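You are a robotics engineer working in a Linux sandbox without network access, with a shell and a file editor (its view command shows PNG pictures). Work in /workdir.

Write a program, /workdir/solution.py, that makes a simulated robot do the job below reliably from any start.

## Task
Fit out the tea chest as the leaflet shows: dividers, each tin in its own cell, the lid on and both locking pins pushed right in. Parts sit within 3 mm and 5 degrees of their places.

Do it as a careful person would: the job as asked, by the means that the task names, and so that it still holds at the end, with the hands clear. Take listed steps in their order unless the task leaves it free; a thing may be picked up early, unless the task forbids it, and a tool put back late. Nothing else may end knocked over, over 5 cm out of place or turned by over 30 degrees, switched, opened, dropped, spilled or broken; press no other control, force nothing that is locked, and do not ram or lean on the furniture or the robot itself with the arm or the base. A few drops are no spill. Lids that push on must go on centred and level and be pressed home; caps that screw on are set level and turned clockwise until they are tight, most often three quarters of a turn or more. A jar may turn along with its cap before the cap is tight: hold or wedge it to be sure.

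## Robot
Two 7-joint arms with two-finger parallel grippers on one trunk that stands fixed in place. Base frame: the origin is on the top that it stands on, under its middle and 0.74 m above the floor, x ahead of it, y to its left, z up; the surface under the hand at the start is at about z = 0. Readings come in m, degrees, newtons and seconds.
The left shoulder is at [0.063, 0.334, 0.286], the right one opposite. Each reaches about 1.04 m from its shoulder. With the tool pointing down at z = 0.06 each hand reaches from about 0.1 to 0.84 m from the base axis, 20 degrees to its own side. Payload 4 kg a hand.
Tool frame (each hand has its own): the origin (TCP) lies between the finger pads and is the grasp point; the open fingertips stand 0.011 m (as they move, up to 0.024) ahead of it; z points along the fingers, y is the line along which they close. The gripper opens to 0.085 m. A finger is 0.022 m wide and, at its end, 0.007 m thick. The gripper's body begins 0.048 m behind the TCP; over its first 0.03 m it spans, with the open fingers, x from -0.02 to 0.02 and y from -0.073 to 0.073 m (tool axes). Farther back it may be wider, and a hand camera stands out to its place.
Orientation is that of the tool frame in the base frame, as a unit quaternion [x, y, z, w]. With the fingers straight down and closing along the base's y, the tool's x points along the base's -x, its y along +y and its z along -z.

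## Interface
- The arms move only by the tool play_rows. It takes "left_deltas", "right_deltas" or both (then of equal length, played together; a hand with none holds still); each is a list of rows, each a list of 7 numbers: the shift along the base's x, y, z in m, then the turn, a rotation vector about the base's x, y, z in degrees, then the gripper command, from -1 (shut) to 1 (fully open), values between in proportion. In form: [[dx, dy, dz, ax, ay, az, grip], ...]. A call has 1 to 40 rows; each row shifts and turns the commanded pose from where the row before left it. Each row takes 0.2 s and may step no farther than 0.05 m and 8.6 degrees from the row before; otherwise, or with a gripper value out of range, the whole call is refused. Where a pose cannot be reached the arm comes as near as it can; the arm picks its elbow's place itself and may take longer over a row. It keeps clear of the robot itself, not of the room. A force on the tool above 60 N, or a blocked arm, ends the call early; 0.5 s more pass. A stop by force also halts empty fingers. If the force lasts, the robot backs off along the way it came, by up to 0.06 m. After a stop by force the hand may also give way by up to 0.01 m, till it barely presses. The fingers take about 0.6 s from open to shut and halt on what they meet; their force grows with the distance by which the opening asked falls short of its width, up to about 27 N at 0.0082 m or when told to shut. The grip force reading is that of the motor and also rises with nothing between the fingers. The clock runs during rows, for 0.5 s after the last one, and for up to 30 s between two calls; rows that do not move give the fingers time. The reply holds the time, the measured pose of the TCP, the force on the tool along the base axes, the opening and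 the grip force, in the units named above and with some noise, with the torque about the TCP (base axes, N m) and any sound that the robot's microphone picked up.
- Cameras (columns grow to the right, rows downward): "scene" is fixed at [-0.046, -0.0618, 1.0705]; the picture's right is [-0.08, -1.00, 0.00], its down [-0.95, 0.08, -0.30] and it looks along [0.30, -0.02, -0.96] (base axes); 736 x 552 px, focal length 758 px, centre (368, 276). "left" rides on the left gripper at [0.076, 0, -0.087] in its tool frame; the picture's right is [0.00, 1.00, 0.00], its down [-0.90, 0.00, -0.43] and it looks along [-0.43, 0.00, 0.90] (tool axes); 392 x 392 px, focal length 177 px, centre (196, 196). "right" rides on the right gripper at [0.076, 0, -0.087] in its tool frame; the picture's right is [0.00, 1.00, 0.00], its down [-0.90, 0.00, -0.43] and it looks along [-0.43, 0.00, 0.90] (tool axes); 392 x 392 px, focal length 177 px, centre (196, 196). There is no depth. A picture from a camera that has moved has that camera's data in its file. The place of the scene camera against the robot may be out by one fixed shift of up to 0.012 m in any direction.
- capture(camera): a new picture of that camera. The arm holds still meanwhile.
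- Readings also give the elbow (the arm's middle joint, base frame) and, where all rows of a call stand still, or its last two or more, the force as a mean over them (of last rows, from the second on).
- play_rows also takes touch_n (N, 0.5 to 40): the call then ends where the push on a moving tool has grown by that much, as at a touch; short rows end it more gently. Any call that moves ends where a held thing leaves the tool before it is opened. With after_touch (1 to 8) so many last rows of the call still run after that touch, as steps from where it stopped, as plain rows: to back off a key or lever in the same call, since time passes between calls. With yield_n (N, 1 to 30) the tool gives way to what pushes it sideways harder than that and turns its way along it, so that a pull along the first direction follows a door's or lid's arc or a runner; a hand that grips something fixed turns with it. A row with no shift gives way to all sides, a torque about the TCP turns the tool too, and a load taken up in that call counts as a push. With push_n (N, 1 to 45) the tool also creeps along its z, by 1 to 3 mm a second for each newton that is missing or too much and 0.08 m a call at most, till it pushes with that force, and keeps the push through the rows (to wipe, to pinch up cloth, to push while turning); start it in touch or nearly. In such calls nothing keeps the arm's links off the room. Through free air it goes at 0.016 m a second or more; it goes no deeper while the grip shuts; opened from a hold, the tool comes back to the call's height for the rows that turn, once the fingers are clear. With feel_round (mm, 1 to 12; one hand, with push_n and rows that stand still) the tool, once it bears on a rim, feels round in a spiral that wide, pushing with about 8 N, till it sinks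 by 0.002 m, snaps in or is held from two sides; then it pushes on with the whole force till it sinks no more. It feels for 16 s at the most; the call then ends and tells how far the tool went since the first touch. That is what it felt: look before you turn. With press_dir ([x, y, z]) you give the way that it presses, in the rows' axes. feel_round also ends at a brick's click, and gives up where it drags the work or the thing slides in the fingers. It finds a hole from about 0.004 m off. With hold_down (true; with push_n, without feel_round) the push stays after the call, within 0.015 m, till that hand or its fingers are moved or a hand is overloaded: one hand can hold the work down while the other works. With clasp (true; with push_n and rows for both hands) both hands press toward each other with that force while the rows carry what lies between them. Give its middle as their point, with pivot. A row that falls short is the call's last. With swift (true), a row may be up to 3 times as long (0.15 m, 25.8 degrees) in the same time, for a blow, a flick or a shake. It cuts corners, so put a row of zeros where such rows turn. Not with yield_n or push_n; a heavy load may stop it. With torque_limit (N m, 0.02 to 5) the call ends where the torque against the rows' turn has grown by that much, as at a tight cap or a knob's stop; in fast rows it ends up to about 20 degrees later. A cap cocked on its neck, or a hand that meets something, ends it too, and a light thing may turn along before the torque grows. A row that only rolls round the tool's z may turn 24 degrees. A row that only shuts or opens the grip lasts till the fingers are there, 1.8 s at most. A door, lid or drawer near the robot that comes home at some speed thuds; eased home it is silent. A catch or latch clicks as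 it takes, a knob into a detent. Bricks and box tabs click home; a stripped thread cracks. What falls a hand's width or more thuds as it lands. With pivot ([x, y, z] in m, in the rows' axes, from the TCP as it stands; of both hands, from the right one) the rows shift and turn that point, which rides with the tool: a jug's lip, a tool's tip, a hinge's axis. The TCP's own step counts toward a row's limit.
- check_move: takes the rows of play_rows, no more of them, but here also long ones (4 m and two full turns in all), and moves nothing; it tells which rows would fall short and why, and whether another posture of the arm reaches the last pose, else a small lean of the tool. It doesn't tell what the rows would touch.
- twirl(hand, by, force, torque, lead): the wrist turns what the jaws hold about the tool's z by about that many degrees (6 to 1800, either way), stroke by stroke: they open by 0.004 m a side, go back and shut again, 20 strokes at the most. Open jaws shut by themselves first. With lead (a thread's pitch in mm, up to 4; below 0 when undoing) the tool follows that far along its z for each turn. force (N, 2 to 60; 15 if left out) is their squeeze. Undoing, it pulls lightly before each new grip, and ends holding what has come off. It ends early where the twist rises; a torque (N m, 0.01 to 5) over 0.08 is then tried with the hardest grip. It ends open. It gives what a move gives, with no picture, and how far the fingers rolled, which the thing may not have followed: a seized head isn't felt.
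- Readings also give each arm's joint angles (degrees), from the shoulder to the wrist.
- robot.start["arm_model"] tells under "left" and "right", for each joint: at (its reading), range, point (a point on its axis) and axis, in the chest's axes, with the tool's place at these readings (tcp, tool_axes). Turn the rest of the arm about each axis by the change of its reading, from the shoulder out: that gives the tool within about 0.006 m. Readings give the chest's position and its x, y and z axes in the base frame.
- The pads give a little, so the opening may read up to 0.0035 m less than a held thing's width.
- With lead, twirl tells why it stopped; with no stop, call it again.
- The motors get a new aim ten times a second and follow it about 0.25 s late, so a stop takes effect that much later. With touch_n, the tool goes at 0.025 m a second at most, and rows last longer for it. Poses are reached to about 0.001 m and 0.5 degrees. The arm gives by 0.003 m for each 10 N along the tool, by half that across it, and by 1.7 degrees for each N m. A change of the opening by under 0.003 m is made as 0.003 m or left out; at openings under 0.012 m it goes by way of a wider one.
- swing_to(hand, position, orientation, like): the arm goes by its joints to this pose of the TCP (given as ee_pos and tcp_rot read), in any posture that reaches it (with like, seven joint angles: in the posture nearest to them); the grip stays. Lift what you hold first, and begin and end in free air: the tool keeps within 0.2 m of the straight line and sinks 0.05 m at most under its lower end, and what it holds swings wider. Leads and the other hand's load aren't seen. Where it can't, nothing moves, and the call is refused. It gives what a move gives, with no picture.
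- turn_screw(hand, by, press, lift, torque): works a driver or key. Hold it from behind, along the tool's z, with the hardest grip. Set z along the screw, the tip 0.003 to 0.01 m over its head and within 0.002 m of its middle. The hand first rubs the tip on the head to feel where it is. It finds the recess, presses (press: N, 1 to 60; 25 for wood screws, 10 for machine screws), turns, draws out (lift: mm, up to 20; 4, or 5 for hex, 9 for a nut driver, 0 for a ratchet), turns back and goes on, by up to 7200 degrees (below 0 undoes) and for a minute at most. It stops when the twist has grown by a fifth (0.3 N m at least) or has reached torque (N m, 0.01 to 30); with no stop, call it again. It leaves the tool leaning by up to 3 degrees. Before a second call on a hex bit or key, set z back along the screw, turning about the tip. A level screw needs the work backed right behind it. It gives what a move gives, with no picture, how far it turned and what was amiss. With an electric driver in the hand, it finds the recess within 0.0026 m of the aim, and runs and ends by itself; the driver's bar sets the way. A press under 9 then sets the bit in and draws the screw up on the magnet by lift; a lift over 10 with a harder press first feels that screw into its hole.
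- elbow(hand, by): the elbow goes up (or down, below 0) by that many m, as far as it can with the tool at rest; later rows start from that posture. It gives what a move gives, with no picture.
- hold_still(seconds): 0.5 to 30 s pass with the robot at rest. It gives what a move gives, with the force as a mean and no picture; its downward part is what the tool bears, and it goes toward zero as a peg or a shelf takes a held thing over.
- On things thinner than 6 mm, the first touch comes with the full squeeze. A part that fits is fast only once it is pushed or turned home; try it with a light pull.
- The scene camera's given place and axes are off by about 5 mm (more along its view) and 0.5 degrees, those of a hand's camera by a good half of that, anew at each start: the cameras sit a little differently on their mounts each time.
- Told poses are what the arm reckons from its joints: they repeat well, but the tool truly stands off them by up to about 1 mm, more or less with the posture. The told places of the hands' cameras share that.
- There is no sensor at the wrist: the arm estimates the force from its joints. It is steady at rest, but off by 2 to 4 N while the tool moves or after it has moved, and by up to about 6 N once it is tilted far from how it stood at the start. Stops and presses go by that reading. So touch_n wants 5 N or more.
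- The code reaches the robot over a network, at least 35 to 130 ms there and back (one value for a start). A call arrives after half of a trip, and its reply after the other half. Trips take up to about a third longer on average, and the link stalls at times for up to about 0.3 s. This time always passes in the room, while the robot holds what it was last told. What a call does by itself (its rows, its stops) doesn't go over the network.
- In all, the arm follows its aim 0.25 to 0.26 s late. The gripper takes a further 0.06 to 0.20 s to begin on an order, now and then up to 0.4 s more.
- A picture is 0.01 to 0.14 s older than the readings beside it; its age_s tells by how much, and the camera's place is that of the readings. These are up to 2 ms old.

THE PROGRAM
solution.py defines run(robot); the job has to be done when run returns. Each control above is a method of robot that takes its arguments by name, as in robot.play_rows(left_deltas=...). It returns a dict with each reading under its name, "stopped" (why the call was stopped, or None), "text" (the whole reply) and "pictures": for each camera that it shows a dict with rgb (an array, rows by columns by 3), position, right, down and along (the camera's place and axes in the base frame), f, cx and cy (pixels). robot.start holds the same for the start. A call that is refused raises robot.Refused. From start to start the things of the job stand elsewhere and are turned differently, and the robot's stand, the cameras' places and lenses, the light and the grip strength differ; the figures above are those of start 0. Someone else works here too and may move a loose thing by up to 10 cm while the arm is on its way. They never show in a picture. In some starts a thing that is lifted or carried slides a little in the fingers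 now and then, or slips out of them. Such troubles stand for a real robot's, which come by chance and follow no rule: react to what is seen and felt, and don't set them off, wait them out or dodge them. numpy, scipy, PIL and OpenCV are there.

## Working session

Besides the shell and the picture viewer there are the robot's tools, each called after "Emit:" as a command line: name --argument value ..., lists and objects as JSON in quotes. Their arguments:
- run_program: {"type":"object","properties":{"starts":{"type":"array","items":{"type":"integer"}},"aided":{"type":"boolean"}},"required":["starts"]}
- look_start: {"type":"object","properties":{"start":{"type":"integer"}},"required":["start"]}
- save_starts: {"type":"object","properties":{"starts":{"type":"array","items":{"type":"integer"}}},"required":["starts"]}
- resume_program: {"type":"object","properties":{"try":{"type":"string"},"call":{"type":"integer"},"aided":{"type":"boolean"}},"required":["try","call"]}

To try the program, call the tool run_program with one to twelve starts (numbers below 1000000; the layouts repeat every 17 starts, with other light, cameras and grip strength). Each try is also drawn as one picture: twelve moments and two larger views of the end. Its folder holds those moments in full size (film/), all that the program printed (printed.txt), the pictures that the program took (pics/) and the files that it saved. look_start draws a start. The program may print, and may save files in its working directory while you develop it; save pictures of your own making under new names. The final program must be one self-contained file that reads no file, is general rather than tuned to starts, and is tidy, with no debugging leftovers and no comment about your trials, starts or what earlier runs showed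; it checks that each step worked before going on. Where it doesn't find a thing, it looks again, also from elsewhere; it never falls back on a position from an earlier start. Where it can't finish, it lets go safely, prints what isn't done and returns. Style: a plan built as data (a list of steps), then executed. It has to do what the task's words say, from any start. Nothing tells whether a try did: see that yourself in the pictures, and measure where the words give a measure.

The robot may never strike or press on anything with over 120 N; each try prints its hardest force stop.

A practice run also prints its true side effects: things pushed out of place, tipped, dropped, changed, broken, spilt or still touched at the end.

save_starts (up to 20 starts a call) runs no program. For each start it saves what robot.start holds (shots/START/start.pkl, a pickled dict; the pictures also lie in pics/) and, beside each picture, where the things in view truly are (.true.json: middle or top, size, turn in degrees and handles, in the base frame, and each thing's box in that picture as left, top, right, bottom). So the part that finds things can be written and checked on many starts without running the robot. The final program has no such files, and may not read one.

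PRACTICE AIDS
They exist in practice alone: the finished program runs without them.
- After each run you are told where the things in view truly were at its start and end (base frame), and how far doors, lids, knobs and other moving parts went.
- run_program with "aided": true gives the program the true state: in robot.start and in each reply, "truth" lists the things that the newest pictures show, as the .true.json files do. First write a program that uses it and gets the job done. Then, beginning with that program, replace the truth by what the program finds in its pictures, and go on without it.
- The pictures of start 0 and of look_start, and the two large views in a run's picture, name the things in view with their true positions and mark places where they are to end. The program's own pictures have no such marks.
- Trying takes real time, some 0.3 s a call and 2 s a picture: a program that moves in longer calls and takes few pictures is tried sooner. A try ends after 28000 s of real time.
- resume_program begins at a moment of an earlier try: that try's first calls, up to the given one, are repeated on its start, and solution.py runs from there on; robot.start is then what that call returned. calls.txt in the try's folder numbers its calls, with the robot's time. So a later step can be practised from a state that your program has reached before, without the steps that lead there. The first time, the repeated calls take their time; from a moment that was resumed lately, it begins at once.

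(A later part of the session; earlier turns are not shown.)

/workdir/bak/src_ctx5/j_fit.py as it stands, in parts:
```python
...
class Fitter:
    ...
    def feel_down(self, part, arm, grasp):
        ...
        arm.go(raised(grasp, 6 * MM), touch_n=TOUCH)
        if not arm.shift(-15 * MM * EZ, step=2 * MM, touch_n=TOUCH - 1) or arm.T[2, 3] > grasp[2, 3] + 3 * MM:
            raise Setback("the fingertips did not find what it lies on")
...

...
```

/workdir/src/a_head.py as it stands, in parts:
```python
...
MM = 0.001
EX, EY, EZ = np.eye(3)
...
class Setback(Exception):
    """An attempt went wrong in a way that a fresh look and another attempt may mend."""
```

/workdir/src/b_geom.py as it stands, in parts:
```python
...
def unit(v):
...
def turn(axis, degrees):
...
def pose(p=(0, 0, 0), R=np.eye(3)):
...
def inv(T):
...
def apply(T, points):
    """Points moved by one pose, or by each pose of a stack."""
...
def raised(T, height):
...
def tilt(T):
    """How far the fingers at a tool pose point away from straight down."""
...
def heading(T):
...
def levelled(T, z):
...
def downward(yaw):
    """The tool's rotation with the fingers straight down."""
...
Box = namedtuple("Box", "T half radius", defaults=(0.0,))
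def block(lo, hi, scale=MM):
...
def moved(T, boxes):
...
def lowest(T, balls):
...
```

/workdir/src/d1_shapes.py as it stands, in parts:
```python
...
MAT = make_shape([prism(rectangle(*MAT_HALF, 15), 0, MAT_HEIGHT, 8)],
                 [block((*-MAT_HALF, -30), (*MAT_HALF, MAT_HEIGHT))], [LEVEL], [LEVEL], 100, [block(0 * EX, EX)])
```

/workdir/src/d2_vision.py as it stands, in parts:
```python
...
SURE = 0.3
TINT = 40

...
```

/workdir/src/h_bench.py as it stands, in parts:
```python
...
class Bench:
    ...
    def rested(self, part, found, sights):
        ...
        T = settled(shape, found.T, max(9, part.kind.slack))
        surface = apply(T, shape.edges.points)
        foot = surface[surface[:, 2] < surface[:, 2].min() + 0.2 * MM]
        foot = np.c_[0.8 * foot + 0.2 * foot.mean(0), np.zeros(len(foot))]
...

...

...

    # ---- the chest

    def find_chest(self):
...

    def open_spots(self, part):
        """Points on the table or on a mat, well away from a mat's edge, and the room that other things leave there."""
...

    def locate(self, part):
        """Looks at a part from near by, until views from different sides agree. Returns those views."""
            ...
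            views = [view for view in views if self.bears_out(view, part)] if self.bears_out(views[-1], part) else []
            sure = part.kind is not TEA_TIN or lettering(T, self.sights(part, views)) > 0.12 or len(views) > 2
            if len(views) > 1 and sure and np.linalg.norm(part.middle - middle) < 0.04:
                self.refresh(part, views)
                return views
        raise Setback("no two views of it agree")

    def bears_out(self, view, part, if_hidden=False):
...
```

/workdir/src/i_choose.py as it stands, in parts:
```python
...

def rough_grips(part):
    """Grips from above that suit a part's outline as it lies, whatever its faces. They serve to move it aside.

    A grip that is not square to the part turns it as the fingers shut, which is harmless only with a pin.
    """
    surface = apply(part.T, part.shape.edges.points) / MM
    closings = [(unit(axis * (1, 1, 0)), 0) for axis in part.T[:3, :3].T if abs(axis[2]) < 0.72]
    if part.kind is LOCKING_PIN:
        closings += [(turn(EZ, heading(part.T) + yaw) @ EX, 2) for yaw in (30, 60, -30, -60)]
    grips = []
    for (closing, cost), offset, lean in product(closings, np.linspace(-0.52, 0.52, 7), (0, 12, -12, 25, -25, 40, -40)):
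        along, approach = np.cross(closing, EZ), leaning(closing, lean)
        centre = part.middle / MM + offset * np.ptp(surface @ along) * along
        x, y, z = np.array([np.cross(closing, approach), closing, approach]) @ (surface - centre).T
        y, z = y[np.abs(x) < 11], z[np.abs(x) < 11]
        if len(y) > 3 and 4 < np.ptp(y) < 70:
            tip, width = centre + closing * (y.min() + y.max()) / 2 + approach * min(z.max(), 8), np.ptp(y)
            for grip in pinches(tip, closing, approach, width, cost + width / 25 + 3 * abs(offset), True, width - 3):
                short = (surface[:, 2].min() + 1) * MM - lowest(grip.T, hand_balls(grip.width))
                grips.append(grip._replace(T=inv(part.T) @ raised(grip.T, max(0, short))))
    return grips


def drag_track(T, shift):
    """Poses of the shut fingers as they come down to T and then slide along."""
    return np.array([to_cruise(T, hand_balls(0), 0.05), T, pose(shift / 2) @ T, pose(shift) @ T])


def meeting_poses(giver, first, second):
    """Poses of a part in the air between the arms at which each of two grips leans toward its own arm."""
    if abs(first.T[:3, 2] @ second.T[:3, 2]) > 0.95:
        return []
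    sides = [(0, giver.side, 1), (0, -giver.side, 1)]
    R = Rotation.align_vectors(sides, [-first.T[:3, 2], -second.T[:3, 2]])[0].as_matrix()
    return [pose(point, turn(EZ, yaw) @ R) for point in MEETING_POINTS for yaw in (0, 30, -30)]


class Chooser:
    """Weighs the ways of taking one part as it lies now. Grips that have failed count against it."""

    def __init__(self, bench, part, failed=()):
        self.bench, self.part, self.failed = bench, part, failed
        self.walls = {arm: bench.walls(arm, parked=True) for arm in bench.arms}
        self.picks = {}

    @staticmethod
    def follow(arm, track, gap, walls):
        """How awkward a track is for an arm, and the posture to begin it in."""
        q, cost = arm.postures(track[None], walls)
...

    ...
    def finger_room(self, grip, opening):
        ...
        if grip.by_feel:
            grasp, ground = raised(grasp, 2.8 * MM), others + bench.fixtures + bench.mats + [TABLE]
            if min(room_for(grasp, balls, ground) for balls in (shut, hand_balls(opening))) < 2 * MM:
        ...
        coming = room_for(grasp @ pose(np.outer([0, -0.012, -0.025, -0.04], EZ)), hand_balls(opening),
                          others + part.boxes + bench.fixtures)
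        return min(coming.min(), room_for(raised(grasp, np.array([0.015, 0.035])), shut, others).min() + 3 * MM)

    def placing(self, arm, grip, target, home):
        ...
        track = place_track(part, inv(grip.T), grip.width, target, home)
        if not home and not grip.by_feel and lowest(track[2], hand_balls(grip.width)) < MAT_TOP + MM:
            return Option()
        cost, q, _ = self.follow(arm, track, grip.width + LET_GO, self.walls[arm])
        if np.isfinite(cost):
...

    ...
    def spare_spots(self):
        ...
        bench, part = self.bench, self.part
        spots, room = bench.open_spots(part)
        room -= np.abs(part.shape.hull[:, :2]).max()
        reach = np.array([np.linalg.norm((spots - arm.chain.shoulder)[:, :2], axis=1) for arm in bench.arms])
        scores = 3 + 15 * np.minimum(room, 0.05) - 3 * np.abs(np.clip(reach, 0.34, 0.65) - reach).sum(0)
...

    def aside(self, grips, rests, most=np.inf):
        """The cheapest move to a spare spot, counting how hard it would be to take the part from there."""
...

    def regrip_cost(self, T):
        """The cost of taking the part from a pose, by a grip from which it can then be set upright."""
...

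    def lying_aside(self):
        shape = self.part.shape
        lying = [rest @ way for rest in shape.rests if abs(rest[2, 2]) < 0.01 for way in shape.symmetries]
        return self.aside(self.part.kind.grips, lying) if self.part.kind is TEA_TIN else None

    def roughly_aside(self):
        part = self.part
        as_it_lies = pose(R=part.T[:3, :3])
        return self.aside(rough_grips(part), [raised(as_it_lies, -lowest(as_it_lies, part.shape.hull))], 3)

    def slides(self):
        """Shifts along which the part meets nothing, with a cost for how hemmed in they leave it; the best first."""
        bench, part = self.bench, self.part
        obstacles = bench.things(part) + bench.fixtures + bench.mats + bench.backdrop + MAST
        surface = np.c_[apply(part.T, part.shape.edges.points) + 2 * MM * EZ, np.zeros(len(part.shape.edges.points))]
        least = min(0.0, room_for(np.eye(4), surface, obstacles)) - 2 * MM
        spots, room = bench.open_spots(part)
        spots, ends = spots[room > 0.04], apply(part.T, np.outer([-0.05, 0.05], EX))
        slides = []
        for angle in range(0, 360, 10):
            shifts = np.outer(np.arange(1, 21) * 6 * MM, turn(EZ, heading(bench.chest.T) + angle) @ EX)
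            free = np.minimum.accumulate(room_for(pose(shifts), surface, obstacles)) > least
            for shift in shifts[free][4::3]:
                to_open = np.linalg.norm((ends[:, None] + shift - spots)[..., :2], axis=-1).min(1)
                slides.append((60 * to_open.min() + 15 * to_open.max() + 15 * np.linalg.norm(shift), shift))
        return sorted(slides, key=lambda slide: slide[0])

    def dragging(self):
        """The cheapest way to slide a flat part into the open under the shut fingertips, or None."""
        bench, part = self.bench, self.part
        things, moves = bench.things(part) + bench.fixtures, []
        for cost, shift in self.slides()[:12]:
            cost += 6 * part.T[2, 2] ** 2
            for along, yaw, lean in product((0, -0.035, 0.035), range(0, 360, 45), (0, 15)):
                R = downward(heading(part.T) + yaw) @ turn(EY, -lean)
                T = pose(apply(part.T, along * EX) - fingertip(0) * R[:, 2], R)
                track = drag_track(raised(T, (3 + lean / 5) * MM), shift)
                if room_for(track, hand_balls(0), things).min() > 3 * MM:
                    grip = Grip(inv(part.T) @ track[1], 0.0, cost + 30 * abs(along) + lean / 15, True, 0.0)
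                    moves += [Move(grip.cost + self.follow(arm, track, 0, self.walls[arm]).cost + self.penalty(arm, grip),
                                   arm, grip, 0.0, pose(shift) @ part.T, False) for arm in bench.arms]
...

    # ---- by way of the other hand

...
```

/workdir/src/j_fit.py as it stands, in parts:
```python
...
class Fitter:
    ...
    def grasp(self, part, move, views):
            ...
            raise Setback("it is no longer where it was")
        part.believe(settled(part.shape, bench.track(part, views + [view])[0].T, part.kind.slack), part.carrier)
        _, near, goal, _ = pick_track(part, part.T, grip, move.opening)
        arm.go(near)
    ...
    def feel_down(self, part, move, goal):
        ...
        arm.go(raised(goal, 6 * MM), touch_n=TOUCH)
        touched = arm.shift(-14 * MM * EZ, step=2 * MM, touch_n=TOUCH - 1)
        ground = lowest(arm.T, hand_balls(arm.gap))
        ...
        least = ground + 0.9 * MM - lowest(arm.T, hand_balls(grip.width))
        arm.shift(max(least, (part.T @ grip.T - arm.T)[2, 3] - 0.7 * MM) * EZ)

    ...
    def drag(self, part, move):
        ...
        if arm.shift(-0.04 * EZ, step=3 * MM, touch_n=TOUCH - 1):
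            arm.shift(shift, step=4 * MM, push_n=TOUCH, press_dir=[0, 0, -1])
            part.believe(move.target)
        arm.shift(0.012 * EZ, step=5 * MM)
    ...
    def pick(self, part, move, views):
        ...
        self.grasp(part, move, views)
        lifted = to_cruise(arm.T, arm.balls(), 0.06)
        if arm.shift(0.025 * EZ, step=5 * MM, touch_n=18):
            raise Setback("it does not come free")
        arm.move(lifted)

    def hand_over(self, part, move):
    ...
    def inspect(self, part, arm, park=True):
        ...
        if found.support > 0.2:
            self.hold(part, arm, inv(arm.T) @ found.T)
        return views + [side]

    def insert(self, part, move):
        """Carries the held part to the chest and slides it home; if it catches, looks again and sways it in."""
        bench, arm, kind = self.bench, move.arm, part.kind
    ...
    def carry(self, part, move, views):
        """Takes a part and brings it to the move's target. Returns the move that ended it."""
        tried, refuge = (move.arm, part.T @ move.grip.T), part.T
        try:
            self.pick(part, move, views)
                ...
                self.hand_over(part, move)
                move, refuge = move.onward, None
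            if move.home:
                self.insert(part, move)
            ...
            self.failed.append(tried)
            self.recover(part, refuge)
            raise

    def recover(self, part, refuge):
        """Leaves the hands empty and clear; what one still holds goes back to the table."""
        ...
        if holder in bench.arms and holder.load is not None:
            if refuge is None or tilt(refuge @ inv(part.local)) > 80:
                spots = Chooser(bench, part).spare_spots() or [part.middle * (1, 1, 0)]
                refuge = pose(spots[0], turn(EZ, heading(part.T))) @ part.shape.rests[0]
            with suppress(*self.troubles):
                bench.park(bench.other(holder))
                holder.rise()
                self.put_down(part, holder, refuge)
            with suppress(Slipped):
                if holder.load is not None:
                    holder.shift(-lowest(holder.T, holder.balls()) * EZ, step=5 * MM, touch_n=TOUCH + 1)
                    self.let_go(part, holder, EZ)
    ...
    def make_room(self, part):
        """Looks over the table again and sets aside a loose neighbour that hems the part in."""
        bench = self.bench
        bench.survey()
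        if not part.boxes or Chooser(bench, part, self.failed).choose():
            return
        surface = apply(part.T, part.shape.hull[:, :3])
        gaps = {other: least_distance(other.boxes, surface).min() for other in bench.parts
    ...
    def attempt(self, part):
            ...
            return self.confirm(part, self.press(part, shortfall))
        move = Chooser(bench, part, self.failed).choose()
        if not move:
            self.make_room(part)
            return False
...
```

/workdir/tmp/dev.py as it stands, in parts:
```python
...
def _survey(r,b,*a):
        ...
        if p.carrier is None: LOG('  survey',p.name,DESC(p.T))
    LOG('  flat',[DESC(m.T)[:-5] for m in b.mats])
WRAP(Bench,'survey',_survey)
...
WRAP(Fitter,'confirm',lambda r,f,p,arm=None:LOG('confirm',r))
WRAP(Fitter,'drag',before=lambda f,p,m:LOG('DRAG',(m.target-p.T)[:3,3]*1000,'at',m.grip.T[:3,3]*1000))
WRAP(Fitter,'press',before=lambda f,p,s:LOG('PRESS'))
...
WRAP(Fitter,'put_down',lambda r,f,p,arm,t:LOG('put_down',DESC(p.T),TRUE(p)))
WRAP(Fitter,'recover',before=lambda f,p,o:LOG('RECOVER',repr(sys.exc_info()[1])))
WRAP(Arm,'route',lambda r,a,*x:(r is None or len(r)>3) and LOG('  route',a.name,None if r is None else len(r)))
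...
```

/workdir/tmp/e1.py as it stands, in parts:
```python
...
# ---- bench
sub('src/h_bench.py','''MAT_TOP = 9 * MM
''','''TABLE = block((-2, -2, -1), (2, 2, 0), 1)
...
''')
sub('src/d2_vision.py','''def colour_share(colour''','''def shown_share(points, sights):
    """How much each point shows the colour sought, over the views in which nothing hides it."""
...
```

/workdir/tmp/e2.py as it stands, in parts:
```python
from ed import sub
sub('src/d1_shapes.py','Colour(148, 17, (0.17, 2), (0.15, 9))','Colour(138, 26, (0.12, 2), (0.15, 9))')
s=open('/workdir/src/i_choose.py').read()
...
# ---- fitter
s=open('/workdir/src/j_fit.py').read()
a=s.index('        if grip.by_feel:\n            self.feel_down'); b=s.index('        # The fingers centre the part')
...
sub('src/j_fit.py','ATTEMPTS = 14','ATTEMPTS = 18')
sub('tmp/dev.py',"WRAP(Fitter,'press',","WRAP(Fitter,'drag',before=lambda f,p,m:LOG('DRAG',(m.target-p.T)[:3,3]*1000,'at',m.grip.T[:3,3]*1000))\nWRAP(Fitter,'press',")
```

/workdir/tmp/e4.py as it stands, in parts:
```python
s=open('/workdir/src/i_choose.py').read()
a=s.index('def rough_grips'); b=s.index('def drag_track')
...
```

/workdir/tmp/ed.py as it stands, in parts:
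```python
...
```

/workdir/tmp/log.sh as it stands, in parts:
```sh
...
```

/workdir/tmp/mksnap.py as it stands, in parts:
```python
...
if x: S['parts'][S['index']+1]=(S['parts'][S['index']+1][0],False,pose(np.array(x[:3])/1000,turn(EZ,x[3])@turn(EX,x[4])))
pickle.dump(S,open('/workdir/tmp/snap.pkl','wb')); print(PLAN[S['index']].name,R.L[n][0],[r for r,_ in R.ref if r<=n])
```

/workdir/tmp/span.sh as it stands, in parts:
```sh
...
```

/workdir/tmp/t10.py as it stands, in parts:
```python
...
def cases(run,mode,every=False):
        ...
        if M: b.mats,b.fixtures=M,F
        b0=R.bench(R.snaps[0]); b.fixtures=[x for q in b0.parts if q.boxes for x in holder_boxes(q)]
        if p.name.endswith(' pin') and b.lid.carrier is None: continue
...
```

```bash
cd /workdir && python3 - <<'EOF'
import sys; sys.path.insert(0,'/workdir/tmp')
from ed import sub
sub('src/d2_vision.py','TINT = 40','TINT = 70')
sub('src/h_bench.py','''        surface = apply(T, shape.edges.points)
        foot''','''        surface = apply(T, np.vstack([shape.edges.points, shape.hull[:, :3]]))
        foot''')
sub('src/h_bench.py','''    # ---- the chest
''','''    def measure(self, part, views):
        """Corrects what is believed of a part by a little."""
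        found = self.rested(part, self.track(part, views)[0], self.sights(part, views))
        part.believe(settled(part.shape, found.T, part.kind.slack), part.carrier)

    # ---- the chest
''')
sub('src/j_fit.py','''        part.believe(settled(part.shape, bench.track(part, views + [view])[0].T, part.kind.slack), part.carrier)
''','''        bench.measure(part, views + [view])
''')
s=open('src/h_bench.py').read()
a=s.index('    def open_spots('); b=s.index('    def locate(')
s=s[:a]+'''    def openness(self, part, points):
        """The ground under some points, how far that is from a mat's edge, and how far from other things."""
        outside = least_distance([Box(mat.T, mat.half + EZ) for mat in self.mats], points)
        ground = points * (1, 1, 0) + np.outer(outside < 0, MAT_TOP * EZ)
        others = self.things(part) + self.fixtures + self.backdrop + MAST
        return ground, np.abs(outside), least_distance(others, ground + 0.015 * EZ)

'''+s[b:]
open('src/h_bench.py','w').write(s)
sub('src/h_bench.py','''            sure = part.kind is not TEA_TIN or lettering(T, self.sights(part, views)) > 0.12 or len(views) > 2
            if len(views) > 1 and sure and np.linalg.norm(part.middle - middle) < 0.04:
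                self.refresh(part, views)
                return views
        raise Setback("no two views of it agree")
''','''            if np.linalg.norm(part.middle - middle) < 0.04 and self.settle_it(part, views):
                self.refresh(part, views)
                return views
        raise Setback("no two views of it agree")

    def settle_it(self, part, views):
        """Whether views that agree on a part are enough: three are, and two if they show it clearly."""
        if len(views) != 2:
            return len(views) > 2
        if part.kind is TEA_TIN:
            return lettering(part.T, self.sights(part, views)) > 0.12
        return self.track(part, views)[1] > 0.25
''')
sub('src/h_bench.py','self.settle_it(part, views)','self.enough(part, views)')
sub('src/h_bench.py','def settle_it(','def enough(')

sub('src/i_choose.py','''        spots, room = bench.open_spots(part)
        room -= np.abs(part.shape.hull[:, :2]).max()
''','''        spots, to_edge, room = bench.openness(part, grid(*bench.area, 0.015))
        room = np.where(to_edge > 0.048, room - np.abs(part.shape.hull[:, :2]).max(), 0)
''')
s=open('src/i_choose.py').read()
a=s.index('    def aside('); b=s.index('    def regrip_cost(')
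s=s[:a]+'''    def places(self, rests):
        """Poses of the part on the spare spots, turned every way."""
        rests = raised(rests, -lowest(rests, self.part.shape.hull))
        return np.array([pose(spot, turn(EZ, yaw)) @ rest
                         for spot in self.spare_spots() for yaw in range(0, 360, 45) for rest in rests])

    def refuge(self):
        """Where the hand that holds the part can set it down with the fingers about straight down; or None."""
        part, arm = self.part, self.part.carrier
        square = settled(part.shape, pose(R=downward(0)) @ part.local, 55)
        grip = Grip(inv(part.local), arm.gap, 0, True, 0)
        move = cheapest(Move(self.placing(arm, grip, T, False).cost + i / 40, arm, grip, arm.gap, T, False)
                        for i, T in enumerate(self.places(pose(R=[square[:3, :3]]))))
        return move.target if move else None

    def aside(self, grips, rests, most=np.inf):
        """The cheapest move to a spare spot, counting how hard it would be to take the part from there."""
        places = self.places(rests)
        return self.best(grips, places, np.minimum([self.regrip_cost(T) for T in places], most), False)

'''+s[b:]
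a=s.index('    def lying_aside('); b=s.index('    # ---- by way of the other hand')
s=s[:a]+'''    def lying_aside(self):
        shape = self.part.shape
        lying = [rest @ way for rest in shape.rests if abs(rest[2, 2]) < 0.01 for way in shape.symmetries]
        return self.aside(self.part.kind.grips, np.array(lying)) if self.part.kind is TEA_TIN else None

    def roughly_aside(self):
        """Aside as the part lies; but a pin that stands on its head is set down aslant, to fall on its side."""
        part = self.part
        on_its_head = part.kind is LOCKING_PIN and abs(part.T[2, 0]) > 0.7
        return self.aside(rough_grips(part), pose(R=[turn(EY, 35) if on_its_head else part.T[:3, :3]]), 3)

    def hemmed_in(self, shifts):
        """A cost for how little room the part's ends would have for the fingers after each shift."""
        ends = apply(self.part.T, np.outer([-0.052, 0.052], EX)) + shifts[:, None]
        _, to_edge, room = self.bench.openness(self.part, ends.reshape(-1, 3))
        lack = np.maximum(0, 0.055 - np.minimum(to_edge + 5 * MM, room)).reshape(-1, 2)
        return 150 * lack.min(1) + 40 * lack.max(1)

    def slides(self):
        """Shifts that leave the part less hemmed in, with their costs, the best first.

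        It may brush along other things, but must part from a rack, which it could hook and pull along.
        """
        bench, part = self.bench, self.part
        obstacles = bench.things(part) + bench.mats + bench.backdrop + MAST
        surface = np.c_[apply(part.T, part.shape.edges.points) + 2 * MM * EZ, np.zeros(len(part.shape.edges.points))]
        lengths = np.arange(1, 51) * 6 * MM
        least = min(0.0, room_for(np.eye(4), surface, obstacles)) - 2 * MM
        off_rack = np.minimum(3 * MM, room_for(np.eye(4), surface, bench.fixtures) - MM + lengths / 4)
        shifts = [np.zeros(3)]
        for angle in np.r_[heading(bench.chest.T) + np.arange(0, 360, 10), heading(part.T) + np.array([0, 180])]:
            way = np.outer(lengths, turn(EZ, angle) @ EX)
            free = (room_for(pose(way), surface, obstacles) > least) & (room_for(pose(way), surface, bench.fixtures) > off_rack)
            shifts += list(way[np.minimum.accumulate(free)][2::3])
        hemmed = self.hemmed_in(np.array(shifts))
        costs = hemmed + 8 * np.linalg.norm(shifts, axis=1)
        return [(costs[i], shifts[i]) for i in np.argsort(costs) if hemmed[i] < hemmed[0] - 0.3]

    def dragging(self):
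        """The cheapest way to slide a flat part into the open under the shut fingertips, or None."""
        bench, part = self.bench, self.part
        things, moves = bench.things(part) + bench.fixtures, []
        for cost, shift in self.slides()[:36:2]:
            cost += 6 * part.T[2, 2] ** 2
            for along, yaw, lean in product((0, -0.035, 0.035), range(0, 360, 45), (0, 15)):
                R = downward(heading(part.T) + yaw) @ turn(EY, -lean)
                T = pose(apply(part.T, along * EX) - fingertip(0) * R[:, 2], R)
                track = drag_track(raised(T, (3 + lean / 5) * MM), shift)
                if room_for(track, hand_balls(0), things).min() > 3 * MM:
                    grip = Grip(inv(part.T) @ track[1], 0.0, cost + 30 * abs(along) + lean / 15, True, 0.0)
                    moves += [Move(grip.cost + self.follow(arm, track, 0, self.walls[arm]).cost + self.penalty(arm, grip),
                                   arm, grip, 0.0, pose(shift) @ part.T, False) for arm in bench.arms]
            if cheapest(moves):
                break
        return cheapest(moves)

'''+s[b:]
a=s.index('def rough_grips('); b=s.index('def meeting_poses(')
s=s[:a]+'''def rough_grips(part):
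    """Grips from above that suit a part's outline as it lies, whatever its faces. They serve to move it aside.

    A grip that is not square to the part turns it as the fingers shut, which is harmless only with a pin.
    """
    surface = apply(part.T, part.shape.edges.points) / MM
    closings = [(unit(axis * (1, 1, 0)), 0) for axis in part.T[:3, :3].T if abs(axis[2]) < 0.72]
    if part.kind is LOCKING_PIN:
        closings += [(turn(EZ, yaw) @ closings[0][0], 2) for yaw in (30, 60, -30, -60)]
    grips = []
    for (closing, cost), offset, lean in product(closings, np.linspace(-1, 1, 9), (0, 12, -12, 25, -25, 40, -40)):
        along, approach = np.cross(closing, EZ), leaning(closing, lean)
        centre = part.middle / MM + offset * (np.ptp(surface @ along) / 2 + 2) * along
        x, y, z = np.array([np.cross(closing, approach), closing, approach]) @ (surface - centre).T
        y, z = y[np.abs(x) < 11], z[np.abs(x) < 11]
        if len(y) > 3 and 4 < np.ptp(y) < 70:
            tip, width = centre + closing * (y.min() + y.max()) / 2 + approach * min(z.max(), 8), np.ptp(y)
            for grip in pinches(tip, closing, approach, width, cost + width / 25 + 1.5 * abs(offset), True, width - 3):
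                T = raised(grip.T, max(0, (surface[:, 2].min() + 1) * MM - lowest(grip.T, hand_balls(grip.width))))
                if between_pads(apply(inv(T), surface * MM), grip.width) > grip.width - 1.2 * MM:
                    grips.append(grip._replace(T=inv(part.T) @ T))
    return grips


def between_pads(points, gap):
    """How wide the stretch of some points in the tool frame is that lies well inside the pads."""
    across = points[(np.abs(points[:, 0]) < 9.2 * MM) & (points[:, 2] < fingertip(gap) - 1.8 * MM), 1]
    return np.ptp(across) if len(across) else 0.0


def drag_track(T, shift):
    """Poses of the shut fingers as they come down to T and then slide along."""
    return np.array([to_cruise(T, hand_balls(0), 0.05), *pose(np.outer(np.linspace(0, 1, 6), shift)) @ T])


'''+s[b:]
open('src/i_choose.py','w').write(s)
sub('src/i_choose.py','raised(grasp, 2.8 * MM), others','raised(grasp, 1.8 * MM), others')
sub('src/i_choose.py','''        if not home and not grip.by_feel and lowest(track[2], hand_balls(grip.width)) < MAT_TOP + MM:
            return Option()
''','''        kept_up = linkage_balls(round(grip.width / MM)) if grip.by_feel else hand_balls(grip.width)
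        if not home and lowest(track[2], kept_up) < MAT_TOP + MM:
            return Option()
''')

sub('src/j_fit.py','arm.shift(-14 * MM * EZ, step=2 * MM','arm.shift(-15 * MM * EZ, step=2 * MM')
sub('src/j_fit.py','[2, 3] - 0.7 * MM) * EZ)','[2, 3] - (4 if touched else 2) * MM) * EZ)')
sub('src/j_fit.py','''            arm.shift(shift, step=4 * MM, push_n=TOUCH, press_dir=[0, 0, -1])
''','''            for stretch in (0 * shift, shift):
                arm.shift(stretch, step=4 * MM, push_n=TOUCH + 1, press_dir=[0, 0, -1])
''')
sub('src/j_fit.py','''        lifted = to_cruise(arm.T, arm.balls(), 0.06)
        if arm.shift(0.025 * EZ, step=5 * MM, touch_n=18):
            raise Setback("it does not come free")
        arm.move(lifted)
''','''        taken = arm.T
        if arm.shift(0.025 * EZ, step=5 * MM, touch_n=18):
            arm.move(taken, step=5 * MM)
            self.let_go(part, arm, EZ)
            raise Setback("it does not come free")
        arm.move(to_cruise(taken, arm.balls(), 0.06))
''')
sub('src/j_fit.py','''            self.hold(part, arm, inv(arm.T) @ found.T)
        return''','''            self.hold(part, arm, inv(arm.T) @ found.T)
            if part.kind.way_up and part.kind.way_up(found.T, sights) < -0.1:
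                self.hold(part, arm, part.local @ pose(R=turn(EX, 180)))
                raise Setback("it is the other way up")
        return''')
sub('src/j_fit.py','''        tried, refuge = (move.arm, part.T @ move.grip.T), part.T
''','''        tried = move.arm, part.T @ move.grip.T
''')
sub('src/j_fit.py','''                move, refuge = move.onward, None
''','''                move = move.onward
''')
sub('src/j_fit.py','self.recover(part, refuge)','self.recover(part)')
sub('src/j_fit.py','def recover(self, part, refuge):','def recover(self, part):')
sub('src/j_fit.py','''            if refuge is None or tilt(refuge @ inv(part.local)) > 80:
                spots = Chooser(bench, part).spare_spots() or [part.middle * (1, 1, 0)]
                refuge = pose(spots[0], turn(EZ, heading(part.T))) @ part.shape.rests[0]
            with suppress(*self.troubles):
                bench.park(bench.other(holder))
                holder.rise()
                self.put_down(part, holder, refuge)
''','''            with suppress(*self.troubles):
                bench.park(bench.other(holder))
                holder.rise()
                refuge = Chooser(bench, part).refuge()
                if refuge is not None:
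                    self.put_down(part, holder, refuge)
''')
sub('src/j_fit.py','''        bench = self.bench
        bench.survey()
        if not part.boxes or Chooser(bench, part, self.failed).choose():
            return
''','''        bench, located = self.bench, part.T
        bench.survey()
        part.believe(located)
        if Chooser(bench, part, self.failed).choose():
            return
''')
sub('tmp/dev.py','before=lambda f,p,o:LOG(\'RECOVER','before=lambda f,p:LOG(\'RECOVER')
sub('tmp/dev.py',"WRAP(Fitter,'drag',","WRAP(Fitter,'feel_down',lambda r,f,p,m,g:LOG('  felt: tips',round(lowest(m.arm.T,hand_balls(m.grip.width))*1000,1),'nominal',round(lowest(g,hand_balls(m.grip.width))*1000,1)))\nWRAP(Fitter,'drag',")
EOF
cat > tmp/t12.py <<'EOF'
# choices for dropped parts, offline
from t10 import *
for run in sys.argv[2:]:
    k=0
    for R,n,b,p,V,t,T0 in cases(run,sys.argv[1]):
        k+=1
        if k>int(os.environ.get('N',6)): break
        if np.linalg.norm(p.middle-b.chest.middle)<.16: b.follow_chest(V)
        T=b.recognise(p,V,b.around(p),4,.15)
        if T is None or np.linalg.norm(T[:3,3]-t['centre'])>.02: continue
        p.believe(T)
        for a in b.arms: a.readings[a.name+'_joint angles']=a.parked
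        t0=time.time(); print(run[2:3]+run[9:],n,np.round((T-b.chest.T)[:3,3]*1000).astype(int),'y%.0f t%.0f'%(heading(T),np.degrees(np.arccos(np.clip(T[2,2],-1,1)))),show(Chooser(b,p).choose(),b,p),'%.0fs'%(time.time()-t0),flush=True)
EOF
cd tmp; (N=10 python3 t12.py divider 017_start{22,25,27,28} 015_start{0,3,5} > o1.txt 2>&1 & N=4 python3 t12.py divider 017_start{20,23,32,33} 015_start{7,10,13,14} > o2.txt 2>&1; wait; cat o1.txt o2.txt | sed 's/  */ /g')
```

```text
722 103 [21 1 53] y93 t21 l home c0.6 tilt21 w5/23 tip[0. 0. 4.] 0s
722 158 [-39 -5 37] y87 t89 r drag [ 36. -62.] c7.3 tilt0 w0/0 tip[-1. -3. 0.] 3s
722 172 [-45 -21 39] y90 t90 l HO c1.9 tilt19 w40/58 tip[-69. 1. 0.] 1s
722 204 [ 34 -122 10] y-178 t68 l drag [-144. 1.] c3.2 tilt0 w0/0 tip[ 0. -3. 1.] 2s
722 217 [ 59 -115 8] y-178 t74 r drag [-180. -6.] c3.1 tilt0 w0/0 tip[-0. -3. 1.] 2s
722 250 [ 64 -115 7] y-178 t75 r drag [-180. -6.] c3.0 tilt0 w0/0 tip[-0. -3. 1.] 2s
722 285 [ 68 -115 6] y2 t79 l drag [-180. -7.] c2.9 tilt0 w0/0 tip[-0. 3. 1.] 2s
722 318 [ 73 -114 8] y2 t74 l drag [-198. -7.] c3.2 tilt0 w0/0 tip[0. 3. 1.] 2s
722 339 [ 72 -114 2] y2 t90 l drag [-234. 0.] c2.7 tilt0 w0/0 tip[-0. 3. 0.] 2s
722 352 [ 49 -115 2] y2 t90 l drag [-162. -6.] c2.5 tilt0 w0/0 tip[0. 3. 0.] 2s
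725 102 [ 1 -187 41] y88 t0 l home c2.2 tilt0 w5/14 tip[0. 0. 9.] 0s
725 208 [-40 -35 44] y87 t91 r HO c1.0 tilt22 w40/58 tip[-55. 1. 0.] 1s
725 393 [ 4 -173 22] y76 t93 l HO c0.8 tilt16 w40/58 tip[-52. 1. 0.] 1s
725 511 [117 64 37] y23 t100 l HO c1.6 tilt30 w40/58 tip[-52. -1. 0.] 2s
725 531 [121 62 36] y25 t102 l HO c1.6 tilt29 w40/58 tip[-52. -1. 0.] 2s
725 648 [259 377 20] y-1 t0 l home c0.3 tilt0 w5/23 tip[0. 0. 4.] 0s
725 1044 [266 376 20] y-180 t0 l home c0.3 tilt0 w5/23 tip[0. 0. 4.] 0s
725 1159 [ 0 28 49] y-0 t4 l home c0.1 tilt4 w5/23 tip[0. 0. 4.] 0s
725 1431 [ 60 -244 30] y88 t10 r home c1.2 tilt10 w5/23 tip[0. 0. 4.] 0s
725 1625 [ 82 -245 20] y88 t116 r aside c8.9 tilt40 w38/56 tip[-5. -3. 1.] 2s
727 123 [ -3 -12 37] y96 t90 r HO c1.3 tilt18 w40/58 tip[-69. -1. 0.] 1s
727 211 [-15 32 55] y-170 t89 l HO c1.1 tilt5 w40/58 tip[52. -1. 0.] 2s
727 300 [ 25 -113 15] y-180 t53 l drag [-216. -0.] c4.4 tilt0 w0/0 tip[-0. 2. 2.] 2s
727 318 [ 22 -116 2] y179 t90 l drag [-198. 6.] c2.9 tilt15 w0/0 tip[0. 6. 0.] 2s
727 331 [ -82 -113 2] y178 t90 r HO c0.7 tilt0 w40/58 tip[52. -1. 0.] 2s
728 92 [22 -7 53] y89 t18 l home c0.5 tilt18 w5/23 tip[0. 0. 4.] 0s
728 232 [ 10 -141 16] y23 t106 l HO c1.2 tilt18 w40/58 tip[-66. 1. 0.] 2s
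728 261 [ 45 -31 57] y150 t87 r HO c0.7 tilt9 w40/58 tip[-52. -1. 0.] 2s
50 135 [ -21 -178 23] y95 t91 l HO c2.3 tilt14 w40/58 tip[55. -1. 0.] 1s
50 193 [ 22 -238 29] y91 t9 r home c0.8 tilt9 w5/23 tip[0. 0. 4.] 0s
50 213 [ 72 -101 20] y28 t0 l aside c2.9 tilt0 w5/14 tip[ 34. 0. -10.] 4s
50 238 [-206 -25 20] y31 t0 l home c0.1 tilt0 w5/23 tip[0. 0. 4.] 0s
50 266 [-162 -38 2] y32 t90 l HO c1.5 tilt0 w40/58 tip[-52. -1. 0.] 1s
53 90 [ -17 -249 29] y89 t0 r home c1.6 tilt0 w5/23 tip[0. 0. 9.] 0s
53 130 [ -65 -204 23] y71 t90 l HO c1.0 tilt0 w40/58 tip[55. 1. 0.] 1s
53 156 [ 6 39 59] y172 t90 r HO c0.5 tilt0 w40/58 tip[55. 1. 0.] 2s
53 201 [ 27 116 2] y-178 t90 l drag [-216. -6.] c1.7 tilt0 w0/0 tip[0. 3. 0.] 1s
53 466 [ 18 -177 20] y113 t84 l HO c3.3 tilt14 w40/58 tip[42. 1. 0.] 1s
53 562 [ 38 -172 18] y99 t86 l HO c2.6 tilt13 w40/58 tip[42. 1. 0.] 1s
53 587 [-99 481 2] y16 t90 r HO c0.7 tilt0 w40/58 tip[52. -1. 0.] 1s
53 651 [ 73 -252 29] y89 t9 r home c0.6 tilt9 w5/23 tip[0. 0. 4.] 0s
55 171 [ 34 -119 7] y2 t76 l drag [-144. -0.] c2.8 tilt0 w0/0 tip[0. 3. 1.] 2s
55 438 [ 25 -209 24] y130 t90 r HO c0.6 tilt0 w40/58 tip[52. 1. 0.] 2s
55 444 [ 34 -118 9] y2 t72 l drag [-144. -0.] c3.1 tilt0 w0/0 tip[-0. 3. 1.] 2s
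55 463 [ 24 -210 23] y130 t90 l HO c0.9 tilt0 w40/58 tip[-52. 1. 0.] 2s
720 90 [ 8 -7 39] y87 t92 l HO c0.4 tilt18 w40/58 tip[-55. 1. 0.] 2s
723 224 [ -14 -164 19] y58 t98 l HO c0.8 tilt14 w40/58 tip[-52. 1. 0.] 1s
732 99 [ -16 -126 20] y3 t0 l home c0.2 tilt0 w5/23 tip[0. 0. 4.] 0s
732 187 [ -11 -186 24] y85 t88 l HO c0.9 tilt14 w40/58 tip[55. -1. 0.] 1s
732 231 [ 79 118 2] y-1 t90 l drag [-180. 4.] c2.6 tilt0 w0/0 tip[ 0. 3. -0.] 1s
732 245 [ 53 118 2] y-1 t90 l drag [-162. 4.] c2.4 tilt0 w0/0 tip[0. 3. 0.] 1s
733 216 [ 2 -31 75] y1 t7 l home c0.2 tilt7 w5/23 tip[0. 0. 4.] 0s
57 174 [-3 -9 54] y26 t88 l HO c0.7 tilt4 w40/58 tip[-52. 1. 0.] 2s
57 256 [ 53 -172 21] y53 t82 l HO c1.0 tilt16 w40/58 tip[-52. -1. 0.] 2s
510 92 [ 22 -11 54] y89 t19 l home c0.5 tilt19 w5/23 tip[0. 0. 4.] 0s
510 180 [ -28 -195 23] y77 t90 l HO c0.4 tilt0 w40/58 tip[-55. 1. 0.] 2s
510 261 [ 22 -151 19] y43 t101 l HO c1.2 tilt16 w40/58 tip[-52. 1. 0.] 2s
510 282 [ 26 -169 23] y60 t90 l HO c0.5 tilt0 w40/58 tip[-52. 1. 0.] 2s
513 159 [ -48 -153 38] y96 t92 l HO c0.7 tilt19 w40/58 tip[55. 1. 0.] 2s
513 236 [ -8 -159 22] y85 t92 l HO c0.9 tilt17 w40/58 tip[-52. 1. 0.] 2s
513 319 [ 20 -77 78] y21 t0 l home c0.0 tilt0 w5/23 tip[0. 0. 4.] 0s
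514 94 [ 63 -140 9] y25 t98 r HO c1.6 tilt9 w40/49 tip[55. 1. 0.] 1s
514 111 [ 58 -128 8] y22 t96 r HO c0.8 tilt7 w40/58 tip[69. 1. 0.] 1s
514 135 [ 55 -121 8] y19 t97 r HO c0.8 tilt7 w40/58 tip[69. 1. 0.] 1s
514 227 [ 70 -98 20] y8 t180 l HO c2.8 tilt30 w5/23 tip[55. 0. -6.] 1s
```

```bash
cd /workdir && python3 - <<'EOF'
import sys; sys.path.insert(0,'/workdir/tmp')
from ed import sub
sub('src/i_choose.py','''        """A cost for how little room the part's ends would have for the fingers after each shift."""''','''        """A cost for how little room the part would leave the fingers and the arms after each shift."""''')
sub('src/i_choose.py','''        return 150 * lack.min(1) + 40 * lack.max(1)
''','''        return 150 * lack.min(1) + 40 * lack.max(1) + 25 * np.maximum(0, 0.15 - ends[..., 0].mean(1))
''')
EOF
cd tmp; (N=10 python3 t12.py " pin" 017_start{20,27,33} 015_start{0,3} > o1.txt 2>&1 & N=8 python3 t12.py " pin" 017_start{23,28} 015_start{5,7,10,13,14} > o2.txt 2>&1; wait; cat o1.txt o2.txt | sed 's/  */ /g')
```

```text
720 682 [ 180 -217 6] y92 t0 r aside c4.7 tilt0 w6/13 tip[-14. 0. -3.] 6s
720 705 [ 38 209 15] y136 t0 r home c0.7 tilt0 w12/19 tip[14. 0. -2.] 0s
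720 731 [ 2 134 15] y-7 t90 l aside c5.7 tilt25 w12/19 tip[ 8. 0. -3.] 3s
727 908 [146 -66 6] y180 t0 r home c0.8 tilt0 w12/19 tip[14. 0. -2.] 0s
727 971 [ 62 -163 15] y0 t0 r aside c4.6 tilt0 w27/34 tip[ 1. 8. -5.] 6s
727 1074 [ 50 -163 15] y5 t0 NONE 8s
727 1190 [ 45 -164 15] y2 t0 NONE 8s
727 1211 [ 41 -164 15] y2 t0 NONE 8s
733 884 [ 4 111 6] y72 t0 r home c2.2 tilt10 w12/19 tip[14. 0. -2.] 0s
733 970 [ 1 -112 6] y-86 t0 l home c0.7 tilt0 w12/19 tip[14. 0. -2.] 0s
50 480 [113 -69 6] y-1 t0 r home c1.0 tilt0 w12/19 tip[14. 0. -2.] 0s
50 508 [140 120 6] y-54 t0 r aside c3.2 tilt0 w12/19 tip[ 1. -0. -5.] 5s
50 532 [124 124 6] y-89 t0 l aside c2.0 tilt0 w12/19 tip[ 1. 0. -5.] 4s
50 559 [-146 91 6] y-1 t0 l home c0.8 tilt0 w12/19 tip[14. 0. -2.] 0s
50 627 [ 98 -192 15] y66 t0 r aside c3.2 tilt0 w27/34 tip[ 1. -0. -5.] 4s
50 669 [ -71 -132 6] y19 t0 l aside c3.2 tilt0 w27/34 tip[ 1. -0. -5.] 4s
50 719 [ -42 -138 6] y-129 t0 l aside c5.6 tilt0 w15/22 tip[-5. -4. -5.] 6s
723 892 [104 137 6] y-168 t0 r aside c5.2 tilt0 w27/34 tip[ 1. 8. -5.] 6s
723 944 [105 142 6] y-161 t0 NONE 8s
723 964 [112 142 6] y-159 t0 r aside c6.7 tilt0 w19/26 tip[12. 7. -5.] 7s
723 1017 [36 36 87] y-92 t0 r home c1.4 tilt0 w12/19 tip[14. 0. -2.] 0s
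723 1082 [ -93 -170 15] y-5 t0 r aside c3.0 tilt0 w27/34 tip[ 1. 0. -5.] 5s
723 1109 [-146 -45 6] y131 t0 r home c0.9 tilt0 w12/19 tip[14. 0. -2.] 0s
728 768 [145 -65 6] y3 t0 l aside c3.3 tilt0 w12/19 tip[ 1. -0. -5.] 5s
728 795 [-163 -34 6] y92 t0 r home c0.8 tilt0 w12/19 tip[14. 0. -2.] 0s
728 860 [ 95 -142 15] y-127 t0 l home c0.7 tilt0 w12/19 tip[14. 0. -2.] 0s
728 892 [ -1 -116 6] y-89 t0 r aside c2.4 tilt0 w12/19 tip[ 1. -0. -5.] 4s
728 915 [-161 -30 6] y42 t0 r home c0.8 tilt0 w12/19 tip[14. 0. -2.] 0s
55 823 [ -5 141 6] y51 t0 r aside c2.9 tilt0 w12/19 tip[ 1. 0. -5.] 5s
55 854 [-163 -122 15] y-152 t90 r aside c6.3 tilt12 w12/19 tip[ 9. 0. -2.] 3s
57 426 [ 173 -218 6] y85 t0 l aside c4.2 tilt0 w6/13 tip[-14. -0. -3.] 5s
57 472 [101 -70 6] y120 t0 r aside c5.6 tilt0 w27/34 tip[ 2. -1. -5.] 5s
57 498 [ 69 -364 15] y-149 t0 l aside c1.5 tilt0 w12/19 tip[14. 0. -2.] 2s
57 551 [ 69 -369 15] y-2 t0 r aside c1.3 tilt0 w12/19 tip[14. 0. -2.] 2s
57 593 [ 70 -365 15] y0 t0 l aside c1.3 tilt0 w12/19 tip[14. 0. -2.] 2s
510 956 [70 42 87] y84 t0 l home c0.9 tilt0 w12/19 tip[14. 0. -2.] 0s
513 419 [ 175 -218 6] y77 t0 r aside c3.9 tilt0 w12/19 tip[-7. 0. -5.] 5s
513 445 [-168 -29 6] y-78 t0 l home c0.9 tilt0 w12/19 tip[14. 0. -2.] 0s
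```

```bash
cd /workdir && python3 - <<'EOF'
import sys; sys.path.insert(0,'/workdir/tmp')
from ed import sub
sub('src/d1_shapes.py','''                 [block((*-MAT_HALF, -30), (*MAT_HALF, MAT_HEIGHT))], [LEVEL], [LEVEL], 100, [block(0 * EX, EX)])''',
'''                 [block((*(cut - MAT_HALF), -30), (*(MAT_HALF - cut), MAT_HEIGHT)) for cut in ((0, 11), (11, 0), (4, 4))],
                 [LEVEL], [LEVEL], 100, [block(0 * EX, EX)])''')
sub('src/i_choose.py','''    """Weighs the ways of taking one part as it lies now. Grips that have failed count against it."""

    def __init__(self, bench, part, failed=()):
        self.bench, self.part, self.failed = bench, part, failed
''','''    """Weighs the ways of taking one part as it lies now.

    Grips that have failed count against it. With a squeeze, the fingers may come that much nearer to racks and mats.
    """

    def __init__(self, bench, part, failed=(), squeeze=0.0):
        self.bench, self.part, self.failed = bench, part, failed
        self.fixtures, self.mats = ([Box(box.T, box.half - (squeeze, squeeze, 0)) for box in boxes]
                                    for boxes in (bench.fixtures, bench.mats))
''')
sub('src/i_choose.py','others + bench.fixtures + bench.mats + [TABLE]','others + self.fixtures + self.mats + [TABLE]')
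sub('src/i_choose.py','others + part.boxes + bench.fixtures)','others + part.boxes + self.fixtures)')
sub('src/j_fit.py','''        move = Chooser(bench, part, self.failed).choose()
        if not move:
''','''        move = Chooser(bench, part, self.failed).choose() or Chooser(bench, part, self.failed, 3 * MM).choose()
        if not move:
''')
sub('tmp/t12.py','show(Chooser(b,p).choose(),b,p)','show(Chooser(b,p).choose() or Chooser(b,p,(),.003).choose(),b,p)')
sub('tmp/t10.py','        b0=R.bench(R.snaps[0]);','        if len(b.mats)<3: b.mats=[x for m in b.mats for x in moved(levelled(m.T,0),MAT.solids)]\n        b0=R.bench(R.snaps[0]);')
sub('tmp/dev.py','for m in b.mats])','for m in b.mats[::3]])')
EOF
cd tmp; (N=10 python3 t12.py " pin" 017_start27 > o1.txt 2>&1 & N=3 python3 t12.py " pin" 017_start23 > o2.txt 2>&1; wait; cat o1.txt o2.txt | sed 's/  */ /g'); ./span.sh 017_start33 400 720 | grep -A14 "===== black" | cut -c1-170
```

```text
727 908 [146 -66 6] y180 t0 r home c0.8 tilt0 w12/19 tip[14. 0. -2.] 0s
727 971 [ 62 -163 15] y0 t0 r aside c4.6 tilt0 w27/34 tip[ 1. 8. -5.] 6s
727 1074 [ 50 -163 15] y5 t0 r aside c4.5 tilt0 w27/34 tip[ 1. 6. -5.] 15s
727 1190 [ 45 -164 15] y2 t0 r aside c4.6 tilt0 w27/34 tip[ 1. 8. -5.] 15s
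727 1211 [ 41 -164 15] y2 t0 r aside c4.9 tilt0 w27/34 tip[ 1. 8. -5.] 14s
723 892 [104 137 6] y-168 t0 r aside c5.2 tilt0 w27/34 tip[ 1. 8. -5.] 5s
723 944 [105 142 6] y-161 t0 l aside c6.1 tilt0 w19/26 tip[12. 7. -5.] 16s
723 964 [112 142 6] y-159 t0 r aside c6.7 tilt0 w19/26 tip[12. 7. -5.] 8s
[460 878s c66] ===== black tin
[466 897s c67] locate [ 182.  -513.9   35.7] y78.4 t17.6 2 views merit 0.33 | truth d=[-0.   0.1  0.7] y79.0 t17
[466 897s c69] choose right cost 2.1 tilts 12/30 w47 open65 drop0 home=False [190.5 -15.5  29.8] y135.0 t0.0 
[473 913s c70] grasped gap 46.7 held-nominal [ 0.  -0.3 -0.5] | truth d=[1.1 0.4 0.7] y79.0 t17
[475 916s c70] INJECTED DROP [ 182.7 -513.3  141.7] y78.9 t17.7
[476 918s c70]    SOUND ['heard: thud']
[477 920s c70] RECOVER Slipped('it slipped out of the fingers')
[479 922s c70] PRINT black tin: it slipped out of the fingers
[484 934s c71] locate [ 188.  -509.    31.5] y94.1 t0.0 2 views merit 0.48 | truth d=[-0.   1.  -0.5] y94.0 t0
[484 934s c72] choose right cost 6.0 tilts 15/15 w37 open55 drop14 home=True [ 333.5 -175.5   41.5] y-89.7 t0.0 
[492 946s c72] grasped gap 36.7 held-nominal [-0.7  0.  -0.7] | truth d=[-0.3  0.9 -0.3] y94.0 t1
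[496 954s c73] INJECTED DROP [ 345.5 -271.7  134.8] y-124.9 t1.5
[498 957s c73] RECOVER Slipped('it slipped out of the fingers')
[500 960s c73] PRINT black tin: it slipped out of the fingers
[508 978s c74] locate [ 336.6 -309.7   32.4] y-84.8 t75.1 3 views merit 0.30 | truth d=[-0.4 -0.7  1.4] y-89.0 t77
```

```bash
cd /workdir/tmp; ./span.sh 017_start33 508 600 | cut -c1-150 | head -22; cat > q5.py <<'EOF'
from t10 import *
R=Run('017_start33'); txt=open(R.dir+'/dev.txt').read(); ims=[]
for m in re.finditer(r'\[(\d+) [^\n]*\] RECOVER Setback\(.it is no longer',txt):
    n=int(m[1]); b=R.bench(n); p=b.current
    k=[x for x in re.finditer(r'\[(\d+) [^\n]*\] locate \[(.*?)\] y(\S+) t(\S+) (\d) views',txt) if int(x[1])<n][-1]
    V=[R.view(b,c) for c in [c for c in R.caps if c<=int(k[1])][-int(k[5]):]]; p.believe(pose(np.array(k[2].split(),float)/1000)); p.believe(b.recognise(p,V,b.around(p),4,.15))
    v=R.view(b,[c for c in R.caps if c<=n][-1]); f,me=b.track(p,[v],POLISH[2:]); S=b.sights(p,[v])
    print(n,p.name,desc(p.T),'support %.2f seen %.0f merit %.2f filled %.2f lettering %.2f'%(f.support,f.seen,me,filled(p.shape,f.T,S),lettering(f.T,S)),(f.T-p.T)[:3,3]*1000)
    ims.append(np.vstack([crop(v,[(p.shape,p.T)],p.middle,half=70,sc=2),cv2.resize((np.dstack([S[0].likeness]*3)*255).astype(np.uint8),(280,280))]))
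Image.fromarray(np.hstack(ims)).save('a.png')
EOF
python3 q5.py
```

```text
[508 978s c74] locate [ 336.6 -309.7   32.4] y-84.8 t75.1 3 views merit 0.30 | truth d=[-0.4 -0.7  1.4] y-89.0 t77
[508 978s c77] choose right cost 4.4 tilts 45/30 w37 open55 drop0 home=False [190.5  74.5  29.8] y135.0 t0.0 
[512 987s c77] RECOVER Setback('it is no longer where it was')
[515 990s c77] PRINT black tin: it is no longer where it was
[521 1005s c78] locate [ 336.4 -309.6   31.3] y-91.6 t77.9 2 views merit 0.27 | truth d=[-0.6 -0.6  0.3] y-89.0 t77
[521 1005s c81] choose right cost 4.7 tilts 48/30 w37 open55 drop0 home=False [190.5  74.5  29.8] y135.0 t0.0 
[526 1018s c82] RECOVER Setback('it is no longer where it was')
[529 1022s c82] PRINT black tin: it is no longer where it was
[535 1037s c83] locate [ 336.1 -310.    30.8] y-91.4 t77.3 2 views merit 0.28 | truth d=[-0.9 -1.  -0.2] y-89.0 t77
[535 1037s c86] choose right cost 5.3 tilts 47/30 w37 open55 drop0 home=False [190.5  74.5  29.8] y135.0 t0.0 
[540 1050s c87] RECOVER Setback('it is no longer where it was')
[543 1053s c87] PRINT black tin: it is no longer where it was
[549 1068s c88] locate [ 336.2 -310.1   31.1] y-93.2 t77.2 2 views merit 0.28 | truth d=[-0.8 -1.1  0.1] y-89.0 t77
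[549 1068s c92] choose right cost 5.8 tilts 32/45 w37 open55 drop0 home=False [580.5 149.5  29.8] y0.0 t0.0 
[558 1086s c92] grasped gap 37.2 held-nominal [0.4 0.  0.2] | truth d=[-1.  -0.1  0.1] y-90.0 t76
[566 1106s c94]    stop: touch [564.5 149.6  64.7] F [1.9, -0.5, 0.1] touch 8
[569 1110s c94] put_down [580.7 149.8  31.5] y0.3 t0.2 | truth d=[-0.3 -0.2 -0.5] y0.0 t0
[575 1124s c95] locate [580.8 150.2  31.5] y-0.3 t0.0 2 views merit 0.27 | truth d=[-0.2  0.2 -0.5] y0.0 t0
[575 1124s c96] choose left cost 3.7 tilts 0/0 w47 open65 drop12 home=True [ 333.5 -175.5   41.5] y-89.7 t0.0 
[583 1144s c96] grasped gap 47.3 held-nominal [ 0.   0.2 -0. ] | truth d=[ 0.1  0.2 -0.5] y0.0 t0
[588 1151s c97]   chest moved [0.1 1.3] -0.2 1 views
[592 1158s c97]   stroke True sway 0.0 part-goal [ 0.2 -0.3 11.8] F [ 0.4 -2.1  0.3] gap 47.3
512 black tin [ 336.38 -309.76   31.08] y-78.1 t78.4 support 0.47 seen 249 merit 0.41 filled 0.76 lettering 0.83 [-2.55  0.84  2.58]
526 black tin [ 336.2  -309.47   31.59] y-87.9 t78.2 support 0.38 seen 218 merit 0.32 filled 0.74 lettering 0.78 [-1.22  1.18  5.63]
540 black tin [ 336.14 -309.94   30.82] y-91.5 t77.3 support 0.43 seen 229 merit 0.37 filled 0.72 lettering 0.82 [-3.15  2.87  3.09]
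```

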